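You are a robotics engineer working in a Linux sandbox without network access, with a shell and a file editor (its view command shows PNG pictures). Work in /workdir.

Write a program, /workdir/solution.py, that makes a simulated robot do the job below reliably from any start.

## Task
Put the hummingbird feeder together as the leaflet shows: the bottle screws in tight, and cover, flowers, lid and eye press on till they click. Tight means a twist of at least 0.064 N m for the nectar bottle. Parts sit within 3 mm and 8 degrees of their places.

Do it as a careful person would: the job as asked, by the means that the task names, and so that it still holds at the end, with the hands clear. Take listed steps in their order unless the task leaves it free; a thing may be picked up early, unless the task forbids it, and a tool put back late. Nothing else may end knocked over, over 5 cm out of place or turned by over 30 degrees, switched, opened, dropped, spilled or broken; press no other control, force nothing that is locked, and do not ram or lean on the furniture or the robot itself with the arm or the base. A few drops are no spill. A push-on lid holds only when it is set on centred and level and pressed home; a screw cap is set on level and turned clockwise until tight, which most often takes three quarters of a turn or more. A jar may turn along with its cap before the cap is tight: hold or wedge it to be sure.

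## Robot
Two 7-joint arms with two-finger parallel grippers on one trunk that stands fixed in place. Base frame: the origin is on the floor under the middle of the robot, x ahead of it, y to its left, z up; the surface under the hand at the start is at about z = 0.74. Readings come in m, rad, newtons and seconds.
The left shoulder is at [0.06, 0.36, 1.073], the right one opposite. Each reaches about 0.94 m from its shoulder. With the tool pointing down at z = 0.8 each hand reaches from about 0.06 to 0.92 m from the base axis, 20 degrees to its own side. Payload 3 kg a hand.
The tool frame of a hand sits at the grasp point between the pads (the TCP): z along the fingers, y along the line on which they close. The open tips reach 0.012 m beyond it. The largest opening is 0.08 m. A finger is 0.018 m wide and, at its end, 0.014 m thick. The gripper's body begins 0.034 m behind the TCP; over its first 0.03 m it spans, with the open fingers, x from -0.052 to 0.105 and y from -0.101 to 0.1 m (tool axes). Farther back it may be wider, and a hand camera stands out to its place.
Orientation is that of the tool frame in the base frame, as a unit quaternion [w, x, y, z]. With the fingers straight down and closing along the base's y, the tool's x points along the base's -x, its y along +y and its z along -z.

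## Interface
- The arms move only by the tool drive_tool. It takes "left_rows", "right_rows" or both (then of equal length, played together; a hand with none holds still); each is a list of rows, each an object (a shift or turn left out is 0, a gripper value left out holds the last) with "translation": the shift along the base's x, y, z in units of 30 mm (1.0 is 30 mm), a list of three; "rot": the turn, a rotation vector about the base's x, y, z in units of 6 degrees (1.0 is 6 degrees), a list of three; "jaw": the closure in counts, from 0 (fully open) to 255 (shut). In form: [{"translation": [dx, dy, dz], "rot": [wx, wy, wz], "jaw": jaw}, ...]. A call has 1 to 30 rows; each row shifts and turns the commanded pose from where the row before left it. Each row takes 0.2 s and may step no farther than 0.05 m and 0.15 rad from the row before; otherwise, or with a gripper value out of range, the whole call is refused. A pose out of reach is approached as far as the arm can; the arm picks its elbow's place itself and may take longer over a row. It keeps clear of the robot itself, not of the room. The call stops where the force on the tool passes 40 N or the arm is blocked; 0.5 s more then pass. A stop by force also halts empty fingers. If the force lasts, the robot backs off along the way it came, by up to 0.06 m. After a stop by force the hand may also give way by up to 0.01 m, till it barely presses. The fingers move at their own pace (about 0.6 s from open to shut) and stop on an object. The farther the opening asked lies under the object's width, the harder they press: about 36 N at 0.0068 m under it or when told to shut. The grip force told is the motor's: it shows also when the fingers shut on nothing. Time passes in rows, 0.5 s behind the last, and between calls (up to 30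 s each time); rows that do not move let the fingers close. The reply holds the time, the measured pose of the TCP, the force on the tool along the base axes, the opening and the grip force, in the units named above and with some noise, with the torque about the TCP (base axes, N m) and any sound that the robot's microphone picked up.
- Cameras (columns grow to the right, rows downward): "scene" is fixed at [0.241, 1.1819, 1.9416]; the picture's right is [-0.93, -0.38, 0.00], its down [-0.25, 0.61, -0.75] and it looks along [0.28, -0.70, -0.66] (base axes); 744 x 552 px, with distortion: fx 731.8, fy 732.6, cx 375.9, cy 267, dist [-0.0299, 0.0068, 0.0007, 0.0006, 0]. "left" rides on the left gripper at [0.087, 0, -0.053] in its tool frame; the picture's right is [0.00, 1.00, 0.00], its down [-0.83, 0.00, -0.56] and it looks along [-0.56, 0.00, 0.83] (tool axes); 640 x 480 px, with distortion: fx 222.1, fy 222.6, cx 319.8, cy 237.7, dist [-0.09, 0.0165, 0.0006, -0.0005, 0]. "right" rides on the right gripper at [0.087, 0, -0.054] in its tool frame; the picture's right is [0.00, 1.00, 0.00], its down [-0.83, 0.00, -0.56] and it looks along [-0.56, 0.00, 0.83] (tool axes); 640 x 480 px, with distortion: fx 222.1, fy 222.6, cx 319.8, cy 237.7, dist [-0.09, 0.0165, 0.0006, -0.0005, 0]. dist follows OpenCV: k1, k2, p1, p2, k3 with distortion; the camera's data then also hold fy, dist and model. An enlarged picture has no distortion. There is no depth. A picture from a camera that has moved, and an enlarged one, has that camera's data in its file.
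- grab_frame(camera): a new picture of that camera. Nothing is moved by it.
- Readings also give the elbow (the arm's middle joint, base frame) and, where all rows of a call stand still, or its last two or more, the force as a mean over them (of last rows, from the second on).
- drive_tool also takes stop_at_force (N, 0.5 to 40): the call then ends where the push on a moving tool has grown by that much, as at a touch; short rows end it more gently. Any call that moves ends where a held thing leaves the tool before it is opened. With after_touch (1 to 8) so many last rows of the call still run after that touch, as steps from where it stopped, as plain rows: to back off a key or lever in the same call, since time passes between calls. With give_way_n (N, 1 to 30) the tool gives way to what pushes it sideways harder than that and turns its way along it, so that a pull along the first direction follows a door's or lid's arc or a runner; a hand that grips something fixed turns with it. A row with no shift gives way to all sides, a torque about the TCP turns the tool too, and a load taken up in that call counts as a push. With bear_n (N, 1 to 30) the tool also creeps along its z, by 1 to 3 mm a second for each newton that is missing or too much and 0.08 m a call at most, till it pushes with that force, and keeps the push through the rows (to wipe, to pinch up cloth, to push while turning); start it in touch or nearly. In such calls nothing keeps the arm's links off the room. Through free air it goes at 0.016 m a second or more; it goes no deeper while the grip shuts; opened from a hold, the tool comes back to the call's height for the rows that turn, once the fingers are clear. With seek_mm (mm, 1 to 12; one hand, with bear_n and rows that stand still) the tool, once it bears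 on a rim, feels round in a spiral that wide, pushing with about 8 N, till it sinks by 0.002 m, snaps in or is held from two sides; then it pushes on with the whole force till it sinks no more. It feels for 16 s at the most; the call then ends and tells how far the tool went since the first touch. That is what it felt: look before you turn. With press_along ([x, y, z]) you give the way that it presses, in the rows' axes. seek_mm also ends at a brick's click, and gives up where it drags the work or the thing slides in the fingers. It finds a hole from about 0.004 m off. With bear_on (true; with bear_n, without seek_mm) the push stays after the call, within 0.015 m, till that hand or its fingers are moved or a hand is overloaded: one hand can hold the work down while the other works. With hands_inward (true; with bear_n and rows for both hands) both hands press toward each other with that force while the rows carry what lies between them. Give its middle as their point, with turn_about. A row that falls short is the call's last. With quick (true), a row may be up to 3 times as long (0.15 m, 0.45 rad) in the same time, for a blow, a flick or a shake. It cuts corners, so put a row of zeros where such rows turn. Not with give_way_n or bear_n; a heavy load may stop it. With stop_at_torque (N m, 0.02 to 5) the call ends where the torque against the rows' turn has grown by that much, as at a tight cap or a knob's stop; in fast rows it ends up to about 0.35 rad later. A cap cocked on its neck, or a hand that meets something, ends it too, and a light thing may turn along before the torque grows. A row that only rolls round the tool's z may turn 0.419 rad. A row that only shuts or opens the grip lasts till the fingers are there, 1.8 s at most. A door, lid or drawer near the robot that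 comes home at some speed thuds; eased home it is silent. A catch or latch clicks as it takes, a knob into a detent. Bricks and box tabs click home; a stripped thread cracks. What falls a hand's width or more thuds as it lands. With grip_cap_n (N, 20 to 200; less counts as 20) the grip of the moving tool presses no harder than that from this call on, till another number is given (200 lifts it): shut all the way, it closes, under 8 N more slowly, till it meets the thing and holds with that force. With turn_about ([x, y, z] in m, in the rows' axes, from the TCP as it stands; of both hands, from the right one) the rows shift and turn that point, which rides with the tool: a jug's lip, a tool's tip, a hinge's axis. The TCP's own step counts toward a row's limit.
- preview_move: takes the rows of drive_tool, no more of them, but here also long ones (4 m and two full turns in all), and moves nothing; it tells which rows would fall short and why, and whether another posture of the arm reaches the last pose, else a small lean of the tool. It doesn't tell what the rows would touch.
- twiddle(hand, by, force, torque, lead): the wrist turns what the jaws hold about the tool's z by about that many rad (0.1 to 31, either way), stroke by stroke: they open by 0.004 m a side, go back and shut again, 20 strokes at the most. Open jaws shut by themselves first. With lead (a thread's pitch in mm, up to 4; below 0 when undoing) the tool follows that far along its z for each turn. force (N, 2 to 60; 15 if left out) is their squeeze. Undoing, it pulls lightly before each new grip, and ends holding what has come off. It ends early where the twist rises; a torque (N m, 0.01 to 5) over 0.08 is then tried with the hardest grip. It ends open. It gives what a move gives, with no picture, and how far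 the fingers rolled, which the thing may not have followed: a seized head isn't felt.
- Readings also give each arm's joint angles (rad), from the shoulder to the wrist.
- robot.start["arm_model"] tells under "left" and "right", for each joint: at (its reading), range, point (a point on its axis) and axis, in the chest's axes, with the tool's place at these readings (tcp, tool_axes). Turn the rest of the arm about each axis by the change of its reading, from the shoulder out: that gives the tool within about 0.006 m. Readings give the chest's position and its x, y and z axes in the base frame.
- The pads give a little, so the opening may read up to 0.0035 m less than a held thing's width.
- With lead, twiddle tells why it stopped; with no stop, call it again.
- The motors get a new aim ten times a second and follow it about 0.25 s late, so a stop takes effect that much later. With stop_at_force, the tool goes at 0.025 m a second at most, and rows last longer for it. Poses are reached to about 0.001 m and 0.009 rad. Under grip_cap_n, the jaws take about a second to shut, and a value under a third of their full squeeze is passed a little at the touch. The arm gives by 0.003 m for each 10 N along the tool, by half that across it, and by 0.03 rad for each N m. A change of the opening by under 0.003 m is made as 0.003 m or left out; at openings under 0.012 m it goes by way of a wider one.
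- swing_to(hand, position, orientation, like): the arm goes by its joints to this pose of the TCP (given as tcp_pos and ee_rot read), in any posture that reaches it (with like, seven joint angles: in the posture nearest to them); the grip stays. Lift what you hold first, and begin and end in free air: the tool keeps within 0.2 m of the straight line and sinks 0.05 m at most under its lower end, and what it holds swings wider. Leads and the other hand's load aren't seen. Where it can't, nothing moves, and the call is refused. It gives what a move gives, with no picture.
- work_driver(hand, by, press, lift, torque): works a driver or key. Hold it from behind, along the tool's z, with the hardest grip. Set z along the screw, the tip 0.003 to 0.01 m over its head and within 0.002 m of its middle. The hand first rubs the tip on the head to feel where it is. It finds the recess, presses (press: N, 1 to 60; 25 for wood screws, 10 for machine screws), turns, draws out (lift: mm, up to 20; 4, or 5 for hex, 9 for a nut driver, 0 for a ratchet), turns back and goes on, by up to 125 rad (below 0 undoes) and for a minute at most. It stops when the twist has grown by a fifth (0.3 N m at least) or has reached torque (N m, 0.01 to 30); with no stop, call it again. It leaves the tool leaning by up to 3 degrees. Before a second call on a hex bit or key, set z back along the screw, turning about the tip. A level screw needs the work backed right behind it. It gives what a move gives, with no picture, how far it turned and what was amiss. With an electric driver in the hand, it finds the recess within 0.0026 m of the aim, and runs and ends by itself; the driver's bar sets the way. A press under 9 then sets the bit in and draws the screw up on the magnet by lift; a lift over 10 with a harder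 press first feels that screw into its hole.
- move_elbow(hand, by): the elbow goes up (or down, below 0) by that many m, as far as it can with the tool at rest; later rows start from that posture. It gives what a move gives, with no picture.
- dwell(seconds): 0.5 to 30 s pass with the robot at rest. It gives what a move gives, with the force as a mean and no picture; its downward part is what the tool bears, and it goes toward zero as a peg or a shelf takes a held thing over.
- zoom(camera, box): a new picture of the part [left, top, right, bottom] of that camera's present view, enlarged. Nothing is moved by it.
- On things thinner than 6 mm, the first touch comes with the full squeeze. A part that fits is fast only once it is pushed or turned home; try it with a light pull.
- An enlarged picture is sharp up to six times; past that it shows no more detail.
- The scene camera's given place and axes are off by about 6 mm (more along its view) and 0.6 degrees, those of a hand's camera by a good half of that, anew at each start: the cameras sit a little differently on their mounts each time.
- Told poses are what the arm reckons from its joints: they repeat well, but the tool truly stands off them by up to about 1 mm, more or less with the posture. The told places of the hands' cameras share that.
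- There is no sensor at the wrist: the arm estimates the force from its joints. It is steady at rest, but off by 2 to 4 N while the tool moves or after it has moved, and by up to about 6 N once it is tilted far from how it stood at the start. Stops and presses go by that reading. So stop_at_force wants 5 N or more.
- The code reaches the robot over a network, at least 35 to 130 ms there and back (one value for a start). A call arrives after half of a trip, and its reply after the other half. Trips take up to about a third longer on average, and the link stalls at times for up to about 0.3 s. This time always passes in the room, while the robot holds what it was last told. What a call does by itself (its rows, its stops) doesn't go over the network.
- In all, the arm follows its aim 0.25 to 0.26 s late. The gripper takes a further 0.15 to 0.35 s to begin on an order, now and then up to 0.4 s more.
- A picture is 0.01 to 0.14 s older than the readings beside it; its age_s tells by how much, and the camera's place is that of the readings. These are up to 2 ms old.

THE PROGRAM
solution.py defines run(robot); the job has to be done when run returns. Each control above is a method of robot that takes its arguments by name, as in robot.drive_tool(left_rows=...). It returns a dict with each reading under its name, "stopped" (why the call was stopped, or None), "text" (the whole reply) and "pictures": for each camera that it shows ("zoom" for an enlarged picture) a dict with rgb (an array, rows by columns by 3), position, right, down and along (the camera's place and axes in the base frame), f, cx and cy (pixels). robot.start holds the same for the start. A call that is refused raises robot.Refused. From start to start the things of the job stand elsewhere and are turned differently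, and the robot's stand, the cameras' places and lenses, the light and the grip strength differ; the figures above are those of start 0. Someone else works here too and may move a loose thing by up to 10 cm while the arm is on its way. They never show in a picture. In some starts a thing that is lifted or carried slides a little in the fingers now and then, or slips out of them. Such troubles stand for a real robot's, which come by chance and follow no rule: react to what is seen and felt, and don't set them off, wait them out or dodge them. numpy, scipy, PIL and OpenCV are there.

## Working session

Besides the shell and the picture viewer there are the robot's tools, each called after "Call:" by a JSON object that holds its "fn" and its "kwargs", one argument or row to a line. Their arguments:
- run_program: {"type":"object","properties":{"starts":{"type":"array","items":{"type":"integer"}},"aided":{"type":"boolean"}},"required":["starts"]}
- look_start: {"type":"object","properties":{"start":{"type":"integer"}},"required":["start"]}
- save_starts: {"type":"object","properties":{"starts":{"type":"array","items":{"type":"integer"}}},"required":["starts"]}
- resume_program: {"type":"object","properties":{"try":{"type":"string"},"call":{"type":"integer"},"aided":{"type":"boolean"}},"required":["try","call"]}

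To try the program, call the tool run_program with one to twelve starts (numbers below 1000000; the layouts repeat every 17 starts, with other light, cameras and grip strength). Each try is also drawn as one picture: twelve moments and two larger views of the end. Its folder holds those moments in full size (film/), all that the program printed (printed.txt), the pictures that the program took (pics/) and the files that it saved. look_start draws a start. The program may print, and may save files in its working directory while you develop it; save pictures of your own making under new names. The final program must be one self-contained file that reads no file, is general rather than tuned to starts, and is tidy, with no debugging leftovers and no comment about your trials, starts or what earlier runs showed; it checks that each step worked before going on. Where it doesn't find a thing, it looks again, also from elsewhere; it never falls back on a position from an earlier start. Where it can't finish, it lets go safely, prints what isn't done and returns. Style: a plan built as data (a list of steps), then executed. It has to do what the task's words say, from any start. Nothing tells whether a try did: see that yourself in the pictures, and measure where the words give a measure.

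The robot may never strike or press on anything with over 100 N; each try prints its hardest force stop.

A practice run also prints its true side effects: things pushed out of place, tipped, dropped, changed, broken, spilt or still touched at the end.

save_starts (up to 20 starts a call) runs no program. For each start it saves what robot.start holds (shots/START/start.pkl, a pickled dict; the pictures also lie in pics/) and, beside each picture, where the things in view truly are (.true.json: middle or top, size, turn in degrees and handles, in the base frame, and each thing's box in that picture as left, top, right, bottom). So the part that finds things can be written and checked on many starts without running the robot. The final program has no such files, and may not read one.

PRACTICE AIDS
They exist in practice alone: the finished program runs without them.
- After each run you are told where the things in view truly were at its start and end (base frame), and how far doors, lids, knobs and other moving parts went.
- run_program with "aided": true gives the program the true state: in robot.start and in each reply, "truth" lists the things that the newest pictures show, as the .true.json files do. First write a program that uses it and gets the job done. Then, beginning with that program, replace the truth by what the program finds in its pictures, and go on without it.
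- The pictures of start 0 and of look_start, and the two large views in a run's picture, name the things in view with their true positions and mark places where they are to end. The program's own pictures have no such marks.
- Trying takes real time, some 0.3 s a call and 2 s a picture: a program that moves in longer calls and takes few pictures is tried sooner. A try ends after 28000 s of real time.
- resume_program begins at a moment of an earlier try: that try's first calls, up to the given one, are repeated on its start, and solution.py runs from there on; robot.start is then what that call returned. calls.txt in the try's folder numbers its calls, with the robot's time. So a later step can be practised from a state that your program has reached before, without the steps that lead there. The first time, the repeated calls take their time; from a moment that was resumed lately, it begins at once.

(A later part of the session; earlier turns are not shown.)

```bash
cd /workdir/dev; wc -l p?_*.py hooks.py build.py; cat build.py; python build.py; tail -5 ../solution.py; ls /workdir/runs | tail -5; df -h /workdir | tail -1
```

```text
   232 p1_geom.py
   131 p2_parts.py
   216 p3_view.py
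   345 p4_find.py
   274 p5_plan.py
   193 p6_arm.py
   573 p7_job.py
   111 hooks.py
     6 build.py
  2081 total
import sys
src=''.join(open(f'/workdir/dev/{f}.py').read() for f in ('p1_geom','p2_parts','p3_view','p4_find','p5_plan','p6_arm','p7_job'))
if 'final' not in sys.argv:
    src+=open('/workdir/dev/hooks.py').read()
    for a in sys.argv[1:]: src+='\n'+a+'\n'
open('/workdir/solution.py','w').write(src); compile(src,'solution.py','exec'); print(len(src.splitlines()),'lines')
2075 lines
def run(robot):
    t0=_t.time()
    try: _run(robot)
    except Exception: _log(_tb.format_exc()); _print(_tb.format_exc()[-700:])
    import resource; _print('MB',resource.getrusage(0).ru_maxrss//1024,'real',round(_t.time()-t0),'cpu',round(_t.process_time()),'sim',_G['job'].arm.readings['clock'])
031_start69
031_start73
031_start75
031_start76
031_start78
/dev/vda        252G  4.5G   77G   6% /
```

```bash
cd /workdir/dev; cat p7_job.py
```

```text
# ---------------------------------------------------------------- the job

@dataclass
class Step:
    """One panel of the leaflet: a part, its seat in the frame of the part that takes it, and what to do.

    It sits the same after a turn of `period` degrees (0: any). It enters `depth` mm above its seat and may be
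    let go at the heights `let_go` (mm) above it. `fingertips` is their opening (mm) for pressing it home.
    """
    title: str
    actions: tuple
    kind: Kind
    onto: Kind = None
    seat: np.ndarray = None
    period: int = 0
    depth: float = 0
    let_go: tuple = (0,)
    fingertips: float = 0


def backed(pose, distance):
    return shifted(pose, -distance * pose[..., :3, 2])


def outlines(things):
    return [(thing.kind.shape, thing.pose) for thing in things]


class Job:
    """What is known of the table and the feeder so far, and the actions of the plan."""

    VIEWPOINTS = ((0.0, 0.0, 0.0), (-0.08, -0.09, -0.02), (0.05, 0.09, 0.0))

    def __init__(self, robot):
        readings, self.sounds = dict(robot.start), []
        self.arms = {side: Arm(robot, side, readings, self.sounds) for side in SIDES}
        self.arm = self.arms["left"]
        self.things, self.built = [], []
        self.part = self.overview = None
        self.surveys = self.misses = 0

    def others(self, *things):
        return [thing for thing in self.things if thing not in things]

    def relief(self, *without):
        return Relief(self.others(*without))

    def loose(self, kind=None):
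        return [thing for thing in self.others(*self.built) if thing.kind.grips and kind in (None, thing.kind)]

    def member(self, kind):
        return next(thing for thing in self.built if thing.kind is kind)

    def seat(self, step):
        return self.member(step.onto).pose @ step.seat

    def is_in_seat(self, part, step):
        return norm((part.pose - self.seat(step))[:2, 3]) < 3 * MM and part.tilt < 12 * DEG

    def use(self, side):
        """The arm of this side, with the other one out of its way."""
        if self.arm.side != side or not self.things:
            self.arms["left" if side == "right" else "right"].park(self.relief())
        self.arm = self.arms[side]
        if self.arm.wound_up:
            self.arm.park(self.relief())
        return self.arm

    # ---- looking

    def look_down_from(self, side, place):
        """Hold the camera of one open hand at a place high over the table."""
        arm = self.use(side)
        arm.open_wide()
        rotation = about(UP, -arm.sign * 90 * DEG) @ about((0, 1, 0), 18 * DEG) @ DOWN
        arm.travel(frame(rotation, place - rotation @ arm.mount[:3, 3]), self.relief())
        arm.call("dwell", seconds=0.5)
        if not arm.calibrated:
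            arm.calibrate()
        return arm

    def photograph_table(self):
        """Wide and close pictures of the whole table, from other viewpoints than the last time."""
        wide, close = [], []
        dx, dy, dz = self.VIEWPOINTS[self.surveys % len(self.VIEWPOINTS)]
        self.surveys += 1
        for side, sign, ys in (("left", 1, (0.08, 0.28, 0.48)), ("right", -1, (-0.12, -0.32, -0.52))):
            for y in ys:
                arm = self.look_down_from(side, (0.7 + dx, y + sign * dy, 1.1 + dz))
                middle = y + sign * (dy - 0.03)
                wide.append(arm.look(grid((0.47, 1.0), (middle - 0.17, middle + 0.17), [TABLE])))
                close += [arm.look(grid(xs, (middle - 0.12, middle + 0.12), [TABLE]))
                          for xs in ((0.47, 0.79), (0.69, 1.0))]
        return wide, close

    def photograph_feeder(self, step):
        """Close pictures of the feeder and of the seat that is to be filled next."""
        x, y, _ = self.built[0].middle
        side, sign = ("left", 1) if y > 0.03 else ("right", -1)
        arm = self.look_down_from(side, (np.clip(x, 0.64, 0.72), y + sign * 0.06, 1.1))
        return [arm.look_at(thing.points, 12 * MM) for thing in (self.built[0], Thing(step.kind, self.seat(step)))]

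    def find_feeder(self, views, known, least):
        """The basin and all that is built on it, brought up to date; nothing if it is not to be seen."""
        if not self.built:
            return gather([BASIN], self.overview, views, known, least)
        basin = self.built[0]
        unmoved = locate(BASIN, spun(basin.pose, BASIN.period, 6), best_views(views, BASIN.shape, basin.middle),
                         9 * MM, outlines(self.built[1:]), sag=0.3)
        for found in gather([BASIN], self.overview, views, known, least, [unmoved]):
            moved = norm(found.middle - basin.middle) > 5 * MM
            self.shift_feeder(basin, found.pose, BASIN.period)
            if moved and any(thing.kind is FLOWER for thing in self.built):
                cover = self.member(COVER)
                self.fit_feeder(cover, 360, best_views(views, COVER.shape, cover.middle))
            return self.built
        return []

    def survey(self, step):
        """Find everything on the table anew, looking from elsewhere too if something is missing."""
        wide, views = [], []
        for least in (LIKELY, LIKELY - 0.04, LIKELY - 0.08):
            more_wide, close = self.photograph_table()
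            wide, views = wide + more_wide, views + more_wide + close
            self.overview = Overview(wide)
            known = [find_leaflet(wide)]
            known += self.find_feeder(views, known, least)
            if len(known) == 1:
                continue
            if self.built:
                views += self.photograph_feeder(step)
            for kinds in ([COVER], [LONG_BOARD], [SQUARE_BOARD], [LID], [EYE], [BOTTLE], [FLOWER, VALVE]):
                seated = [self.fit_in_seat(step, views)] if self.built and step.kind in kinds else []
                seated = [fit for fit in seated if fit.support > (LIKELY if fit.kind is BOTTLE else SURE)]
                known += gather(kinds, self.overview, views, known, least, seated)
            self.things = known
            if all(sum(thing.kind is kind for thing in known) == kind.count for kind in PARTS):
                return

    def fit_in_seat(self, step, views):
        """The best fit of the step's part in its seat or a little above it."""
        seat = self.seat(step)
        return locate(step.kind, spun(seat, step.kind.period, 9), best_views(views, step.kind.shape, seat[:3, 3]),
                      2 * MM, outlines(self.built), rise=step.depth * MM, lean=2)

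    def shift_feeder(self, member, pose, period):
        """Move all that is built along with one member that was seen at this pose."""
        top = UP * member.kind.shape.top
        pose = turned_like(frame(about(UP, heading(pose[:3, 0])), spot(pose, top) - top), member.pose, period)
        change = pose @ inverse(member.pose)
        for thing in self.built:
            thing.pose = change @ thing.pose

    def seen_with(self, member):
        """One member of the feeder and those that help to tell where it is and how it is turned."""
        helpers = {COVER: (FLOWER,), BOTTLE: (COVER, FLOWER)}.get(member.kind, ())
        return [member] + [thing for thing in self.built if thing.kind in helpers]

    def fit_feeder(self, member, period, views, in_front=()):
        """Bring the feeder's place up to date from pictures of one member."""
        seen = self.seen_with(member)
        kind = replace(member.kind, shape=Group([(thing.kind.shape, inverse(member.pose) @ thing.pose) for thing in seen]))
        poses = shifted(spun(member.pose, period, 6), UP * (TABLE - self.built[0].pose[2, 3]))
        others = outlines([thing for thing in [*self.built, *in_front] if thing not in seen])
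        fit = locate(kind, poses, views, 9 * MM, others, lean=0.3)
        if fit.support < LIKELY:
            raise Setback("the feeder is not where it was")
        self.shift_feeder(member, fit.pose, period)

    def sight_feeder(self, kind, *in_front):
        member = self.member(kind)
        view = self.arm.look_at(np.concatenate([thing.points for thing in self.seen_with(member)]), 8 * MM)
        self.fit_feeder(member, kind.period, [view], in_front)

    def sight(self, part, spread):
        """Bring a loose part's pose up to date from a close look."""
        views, others = [self.arm.look_at(part.points, spread + 4 * MM)], screens(self.others(part), part.middle)
        floor = np.array([*part.middle[:2], max(self.relief(part).height(part.middle), TABLE)])
        rested = resting(part.kind.shape, part.pose[:3, :3], floor)
        propped = miss(rested, part.pose)[0] > 2.5 * MM
        fit = locate(part.kind, [part.pose if propped else rested], views, spread, others, lean=1.0)
        other = locate(part.kind, list(rest_poses(part.kind, floor)), views, spread + 4 * MM, others)
        if other.support > fit.support + 0.02:
            fit = other
        if fit.support < LIKELY:
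            raise Setback(f"the {part.kind.name} is not where it was")
        part.pose = turned_like(fit.pose, part.pose, part.kind.period)

    def sight_held(self, part, hold):
        """How a part really sits in the hand, which need not be as it was taken."""
        arm, shape = self.arm, part.kind.shape
        part.pose = arm.pose @ hold
        views, axes = [arm.look_at(part.points, 7 * MM)], arm.pose[:3, :3]
        spin = 8 * np.abs(hold[:3, 2]) * bool(part.kind.period)
        kept = refine(shape, part.pose, views, (1.5, 1, 0.7, *(spin + (1, 2, 1))), (2, 1.5, 1, 0.6, 0.4, 0.3), axes)
        steps = np.arange(-7, 8) * 1.5 * MM
        swung = arm.pose @ frame(about((0, 1, 0), np.arange(-30, 31, 5) * DEG)) @ hold
        slid = max((refine(shape, pose, views, (3, 1, 3, *(spin + (1, 5, 1))), (2, 1.5, 1, 0.6, 0.4, 0.3), axes)
                    for pose in scan(shape, swung, grid(steps, [0], steps) @ axes.T, views, 1.5 * MM)),
                   key=lambda match: match.support)
        match = slid if slid.support > kept.support + 0.05 else kept
        if match.support < 0.35:
            raise Setback(f"the {part.kind.name} does not sit well in the hand")
        part.pose = match.pose
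        return inverse(arm.pose) @ match.pose

    # ---- handling

    def opening(self, pose, width, relief):
        """How wide the fingers can open at this pose."""
        for gap in np.minimum(width + np.array([16, 11, 8]) * MM, 0.08):
            if relief.room(apply(pose, finger_points(gap)), 3 * MM) >= 3 * MM:
                return gap
        return width + PLAY

    def hover(self, pose, relief):
        """A pose over the given one at which the wide open hand has room."""
        points = apply(pose, np.concatenate([finger_points(0.08), HAND_BODY]))
        return shifted(pose, UP * max((relief.height(points, 6 * MM) + 8 * MM - points[:, 2]).max(), 0.02))

    def take(self, part, plan):
        """Pick a part up and tell how it sits in the hand; None if it lies otherwise than the plan assumed."""
        arm, relief, grasp = self.use(plan.side), self.relief(part), inverse(part.pose) @ plan.take
        arm.open_wide()
        arm.travel(self.hover(backed(plan.take, 0.025), self.relief()), self.relief())
        self.sight(part, 6 * MM)
        take = part.pose @ grasp
        if miss(take, plan.take)[0] > 5 * MM or miss(take, plan.take)[1] > 9 * DEG:
            return None
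        take = frame(turn(swing(take[:3, 2], plan.take[:3, 2])) @ take[:3, :3], take[:3, 3])
        arm.set_gap(self.opening(plan.take, plan.width, relief))
        arm.move(backed(take, 0.025), stride=0.02)
        arm.settle(backed(take, 0.025), 0.5 * MM)
        self.misses += 1
        if arm.feel(take) > 3 * MM:
            raise Setback(f"the fingers met something on their way to the {part.kind.name}")
        arm.settle(take, 0.8 * MM)
        arm.set_gap(0)
        if not -4 * MM < arm.gap - plan.width < 2.5 * MM:
            raise Setback(f"the fingers did not get the {part.kind.name}")
        self.misses = 0
        hold = inverse(arm.pose) @ part.pose
        hold[1, 3] = inverse(grasp)[1, 3]
        return hold

    def carry(self, part, hold, pose):
        load = apply(hold, thinned(part.kind.shape.skin, 6 * MM))
        gap = self.arm.gap
        try:
            self.arm.travel(pose, self.relief(part), load)
        finally:
            if not self.arm.holds(gap):
                raise Setback(f"the {part.kind.name} slipped out of the fingers")

    def release(self, part, hold, idle):
        arm = self.arm
        arm.unload(idle)
        part.pose = arm.pose @ hold
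        arm.set_gap(self.opening(arm.pose, arm.gap + MM, self.relief(part)))
        away = backed(arm.pose, 0.028)
        arm.move(away, stride=0.01)
        arm.move(self.hover(away, self.relief()))
        arm.open_wide()

    def set_down(self, part, hold, pose):
        """Lower a held part onto the table with the tool at this pose, and let go."""
        self.carry(part, hold, shifted(pose, UP * 0.015))
        idle = self.arm.force
        self.arm.feel(shifted(pose, -UP * 0.5 * MM), stride=0.003)
        self.release(part, hold, idle)

    def insert(self, part, hold, plan, step, height):
        """Lower a held part into its seat, up to `height` above it, and let go."""
        arm, put = self.arm, plan.put
        self.sounds.clear()
        for _ in range(5):
            hover = shifted(put, UP * ((step.depth + 20) * MM - height))
            self.carry(part, hold, hover)
            hold = self.sight_held(part, hold)
            self.sight_feeder(step.onto, part)
            last, put = put, shifted(turned_like(self.seat(step), put @ hold, step.period), UP * height) @ inverse(hold)
            if miss(put, last)[0] > 4 * MM or miss(put, last)[1] > 6 * DEG:
                continue
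            entry, idle = shifted(put, UP * ((step.depth + 2.5) * MM - height)), arm.force
            if arm.feel(entry, 8) < 3 * MM:
                arm.settle(entry, 0.2 * MM)
                idle = arm.force
                if arm.feel(put, 7, 0.0025) + height < (step.depth - 2.4) * MM:
                    return self.release(part, hold, idle)
            arm.unload(idle)
        raise Setback(f"the {part.kind.name} does not go in")

    def passable(self, part, plans, lift):
        """The first of the plans that its arm can follow."""
        for plan in plans:
            if self.use(plan.side).can_pass(backed(plan.take, 0.025), plan.take, shifted(plan.take, UP * lift),
                                            shifted(plan.put, UP * lift), plan.put):
                return plan
        self.misses += 2
        raise Setback(f"no arm reaches the {part.kind.name}")

    def relocate(self, part, plans, finish=None):
        """Move a part by one of the plans: to a place on the table, or else as `finish` does it."""
        plan = self.passable(part, plans, 0.06)
        hold = self.take(part, plan)
        if hold is None:
            return
        taken, gap = self.arm.pose, self.arm.gap
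        try:
            if finish:
                return finish(part, hold, plan)
            self.set_down(part, hold, plan.goal @ inverse(hold))
        except Setback:
            if self.arm.holds(gap):
                self.set_down(part, hold, taken)
            raise
        self.sight(part, 0.025)

    def clear_away(self, things, reserved=()):
        """Move one of these things to a free place; tells whether any of them could be taken."""
        for thing in things:
            plans = detours(Planner(thing, self.relief(thing)), [*self.others(thing), *reserved], self.overview)
            for first in plans:
                self.relocate(thing, itertools.chain([first], plans))
                return True
        return False

    def drag(self, part):
        """Slide a part that the fingers cannot take to where they can."""
        relief = self.relief(part)
        plans = drags(part, relief, self.overview)[:12]
        plans.sort(key=lambda plan: not Planner(Thing(part.kind, plan.goal), relief).can_take())
        plan, arm, before = self.passable(part, plans, 0.0), self.arm, part.middle
        arm.open_wide()
        arm.travel(self.hover(backed(plan.take, 0.025), self.relief()), self.relief())
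        self.sight(part, 6 * MM)
        start = shifted(plan.take, (part.middle - before) * [1, 1, 0])
        arm.set_gap(0)
        arm.move(shifted(start, UP * 0.012), stride=0.02)
        arm.settle(shifted(start, UP * 0.012), 0.5 * MM)
        arm.feel(shifted(start, -UP * 3 * MM), stride=0.003)
        arm.move(shifted(arm.pose, -UP * 4 / STIFFNESS))
        shift = plan.put[:3, 3] - plan.take[:3, 3]
        arm.move(shifted(arm.pose, shift), stride=0.005, stop_at_force=15)
        part.pose = shifted(part.pose, (arm.pose - start)[:3, 3] * [1, 1, 0])
        arm.move(self.hover(shifted(arm.pose, UP * 0.015), self.relief()), stride=0.015)
        arm.open_wide()
        self.sight(part, 0.03)

    def make_room(self, part):
        """Give the hand room at a part: take a neighbour away, or else drag the part out."""
        near = [thing for thing in self.loose() if thing is not part and gaps(part.middle, 0.06, thing) < 0]
        if self.misses or not self.clear_away(thing for thing in near if Planner(part, self.relief(part, thing)).can_take()):
            self.drag(part)
        self.misses = 0

    # ---- the actions of the plan

    def stand_basin(self, step):
        """Get the basin to a clear place at which the arms can work on it."""
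        for _ in range(12):
            if not self.loose(BASIN):
                raise Setback("the basin is not to be seen")
            basin = self.loose(BASIN)[0]
            if not self.advance_basin(basin):
                self.built = [basin]
                return
        raise Setback("the basin could not be brought to a clear place")

    def advance_basin(self, basin):
        """Make one move that brings the basin to a good site or clears that; tells whether there was one to make."""
        planner, loose = Planner(basin, self.relief(basin)), [thing for thing in self.loose() if thing is not basin]
        for site in building_sites(basin, self.others(basin), self.overview):
            there = norm((site - basin.middle)[:2]) < 0.008 and stands_flat(basin)
            ghost = basin if there else Thing(BASIN, frame(about(UP, heading(basin.pose[:3, 0])), site))
            in_way = [thing for thing in loose if gaps(ghost.middle, BASIN.shape.radius, thing) < 4 * MM]
            if self.clear_away(riders(basin, loose) + in_way, [ghost]):
                return True
            plans = [] if there or in_way else planner.transfers(ghost.pose, 0)
            if plans:
                self.relocate(basin, spread_out(plans))
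            if plans or there:
                return not there
        raise Setback("there is no place for the basin")

    def bring(self, step):
        """Get a part of the step's kind into its seat, by way of other places if need be."""
        siblings = [other for other in PLAN if other.kind is step.kind and other is not step]
        for _ in range(12):
            parts = [part for part in self.loose(step.kind) if not any(self.is_in_seat(part, s) for s in siblings)]
            if not parts:
                raise Setback(f"no {step.kind.name} is to be seen")
            parts.sort(key=lambda part: norm(part.middle - self.seat(step)[:3, 3]))
            self.part = parts[0]
            if self.is_in_seat(self.part, step):
                return
            self.advance(step, parts)
        raise Setback(f"the {step.kind.name} could not be brought to its seat")

    def advance(self, step, parts):
        """Make one move that brings one of the parts into its seat or nearer to that."""
        goals = {height * MM: shifted(self.seat(step), UP * height * MM) for height in step.let_go}
        parts = [part for part in parts if not riders(part, self.others(part, *self.built))] or parts
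        if self.clear_away(riders(parts[0], self.others(parts[0], *self.built))):
            return
        planners = [Planner(part, self.relief(part)) for part in parts if self.misses < 2]
        for (height, goal), planner in itertools.product(goals.items(), planners):
            plans = planner.transfers(goal, step.period)
            if plans:
                return self.relocate(planner.thing, spread_out(plans),
                                     functools.partial(self.insert, step=step, height=height))
        for planner in planners:
            plans = detours(planner, self.others(planner.thing), self.overview,
                            lambda onward: onward.transfers(goals[max(goals)], step.period))
            for first in plans:
                return self.relocate(planner.thing, itertools.chain([first], plans))
        self.make_room(parts[0])

    def come_over(self, step, grasp_depth, gap):
        """Bring the best arm over the seat, pointing straight down, and look at the feeder.

        Tells the tool's pose at which the TCP is `grasp_depth` under the top of the seated part.
        """
        tcp, relief = (0, 0, step.kind.shape.top - grasp_depth), self.relief(self.part)
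        poses = frame(about(UP, SPINS) @ DOWN, spot(self.seat(step), tcp))
        scores = {side: ease(poses, gap, relief) + rate(poses, np.ones(len(poses), bool), relief, side)
                  + 0.4 * (side == self.arm.side) for side in SIDES}
        side = max(scores, key=lambda side: scores[side].max())
        if not np.isfinite(scores[side].max()):
            raise Setback("no arm gets at the feeder from above")
        pose = poses[scores[side].argmax()]
        self.use(side).travel(shifted(pose, UP * (grasp_depth + 0.027 + step.depth * MM)), self.relief())
        self.sight_feeder(step.onto, self.part)
        return frame(pose[:3, :3], spot(self.seat(step), tcp))

    def press(self, step):
        """Push the part with the fingertips until it clicks."""
        if self.clicked():
            return
        pose, arm = self.come_over(step, -0.012, step.fingertips * MM), self.arm
        arm.set_gap(step.fingertips * MM)
        arm.settle(shifted(pose, UP * (step.depth + 3) * MM), 0.5 * MM)
        arm.feel(pose, 8, 0.003)
        unyielding = arm.push(lambda: self.clicked() or arm.pose[2, 3] < pose[2, 3] - 3 * MM)
        was_home = unyielding and arm.pose[2, 3] < pose[2, 3] + 1.5 * MM
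        arm.move(shifted(pose, UP * 0.03))
        if not (self.clicked() or was_home):
            raise Setback(f"the {step.kind.name} did not click")

    def clicked(self):
        return any("snap" in sound or "click" in sound for sound in self.sounds)

    def screw(self, step):
        """Turn the bottle clockwise from above, stroke by stroke, until it is tight."""
        pose, arm = self.come_over(step, 0.011, 0.07), self.arm
        posture = arm.posture(pose)
        pose = frame(about(UP, posture.yaw - posture.twist + 125 * DEG) @ DOWN, pose[:3, 3])
        arm.open_wide()
        arm.travel(frame(pose[:3, :3], arm.pose[:3, 3]), self.relief())
        arm.settle(shifted(pose, UP * 0.03), 0.5 * MM)
        if arm.feel(pose) > 3 * MM:
            raise Setback("the fingers met something on their way over the bottle")
        for _ in range(6):
            arm.settle(pose, 0.5 * MM)
            idle = arm.force
            arm.set_gap(0)
            if abs(arm.gap - 0.052) > 3 * MM:
                raise Setback("the fingers did not get the bottle")
            try:
                tight = any(self.turns_feeder_along() for _ in range(5))
            finally:
                arm.unload(idle)
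            arm.set_gap(0.07)
            if tight:
                arm.move(shifted(arm.pose, UP * 0.05))
                return
            pose = frame(pose[:3, :3], (*arm.pose[:2, 3], pose[2, 3]))
            back = arm.posture([arm.pose, pose]).yaw
            arm.drive([{"rot": [0, 0, float(back[1] - back[0]) / 14 / (6 * DEG)]}] * 14)
        raise Setback("the bottle does not get tight")

    def turns_feeder_along(self):
        """Turn the held bottle by 48 degrees, bearing down, and tell whether the feeder followed.

        Pressed onto the table so, the feeder stays put until the twist is several times what counts as tight.
        """
        cover = self.member(COVER)
        before = heading(cover.pose[:3, 0])
        self.arm.drive([{}] * 2 + [{"rot": [0, 0, -2]}] * 4, bear_n=15)
        self.sight_feeder(COVER)
        return abs(wrap(heading(cover.pose[:3, 0]) - before)) > 6 * DEG

    def check(self, step):
        """Make sure by looking that the part sits in its seat, and count it as built."""
        part = self.part
        part.pose = turned_like(self.seat(step), part.pose, step.period)
        if norm(self.arm.pose[:3, 3] - part.middle) < step.kind.shape.radius + 0.06:
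            self.sight_feeder(step.onto, part)
        else:
            self.come_over(step, -0.012, self.arm.gap)
        seat, view = self.seat(step), self.arm.look_at(part.points, 8 * MM)
        fit = self.fit_in_seat(step, [view])
        off, ray = fit.middle - spot(seat, step.kind.shape.middle), fit.middle - view.eye
        off -= ray * min(off[2], 0) / ray[2]  # it cannot be under its seat: one picture tells depth poorly
        if fit.support < 0.4 or norm(off) > 2.5 * MM or fit.tilt > 6 * DEG:
            raise Setback(f"the {step.kind.name} does not sit in its place")
        part.pose = frame(about(UP, heading(fit.pose[:3, 0])), seat[:3, 3]) if step.kind.period else seat
        self.built.append(part)

    def let_go(self):
        """Open the hand and lift it clear of whatever it was at."""
        arm = self.arm
        if arm.pose[2, 3] < 1.0:
            arm.set_gap(min(arm.gap + 0.008, 0.08))
            arm.move(backed(arm.pose, 0.025), stride=0.01)
            arm.move(self.hover(arm.pose, self.relief()))


def spread_out(plans):
    """The best plan, then ever less alike ones to fall back on."""
    return [plans[index] for index in (0, 1, 3, 7, 15, 31, 63, 127) if index < len(plans)]


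PARTS = (BASIN, VALVE, COVER, FLOWER, BOTTLE, LID, EYE)
DROP_IN, PRESS_ON, SCREW_IN = (Job.bring, Job.check), (Job.bring, Job.press, Job.check), (Job.bring, Job.screw, Job.check)
PLAN = [
    Step("stand the basin within reach", (Job.stand_basin,), BASIN),
    Step("set the float valve into the basin's ring", DROP_IN, VALVE, BASIN, frame(place=(0, 0, 4.6 * MM)),
         depth=5.4, let_go=(1.5,)),
    Step("press the cover onto the basin", PRESS_ON, COVER, BASIN, frame(about(UP, 36 * DEG), (0, 0, 20 * MM)),
         period=72, depth=7.8, fingertips=30),
    *[Step(f"press flower {number} into the cover", PRESS_ON, FLOWER, COVER, seat, period=72, depth=11, let_go=(0, 5))
      for number, seat in enumerate(fivefold(frame(place=(43 * MM, 0, 3 * MM))), 1)],
    Step("screw the bottle in tight", SCREW_IN, BOTTLE, COVER, frame(place=(0, 0, 18.2 * MM)), depth=15, let_go=(6,)),
    Step("press the lid onto the bottle", PRESS_ON, LID, BOTTLE, frame(place=(0, 0, 108 * MM)), depth=7.5, fingertips=20),
    Step("press the eye into the lid", PRESS_ON, EYE, LID, frame(about(UP, 90 * DEG), (0, 0, 10.7 * MM)), period=36,
         depth=11.5, let_go=(2, 5, 8)),
]
ATTEMPTS = 6


def carry_out(job, step):
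    """Try a step until it has worked, looking at the table anew after each setback."""
    job.sounds.clear()
    for attempt in range(ATTEMPTS):
        try:
            if attempt:
                job.let_go()
            if attempt or not job.things:
                job.survey(step)
            for action in step.actions:
                action(job, step)
            return True
        except (Setback, ValueError, LookupError) as setback:
            print(f"setback: {setback}")
    return False


def run(robot):
    job, done = Job(robot), 0
    while done < len(PLAN) and carry_out(job, PLAN[done]):
        print(f"done: {PLAN[done].title}")
        done += 1
    for step in PLAN[done:]:
        print(f"NOT done: {step.title}")
    try:
        if done < len(PLAN):
            job.let_go()
        job.arm.park(job.relief())
    except Setback as setback:
        print(f"the hand could not be drawn back: {setback}")
```

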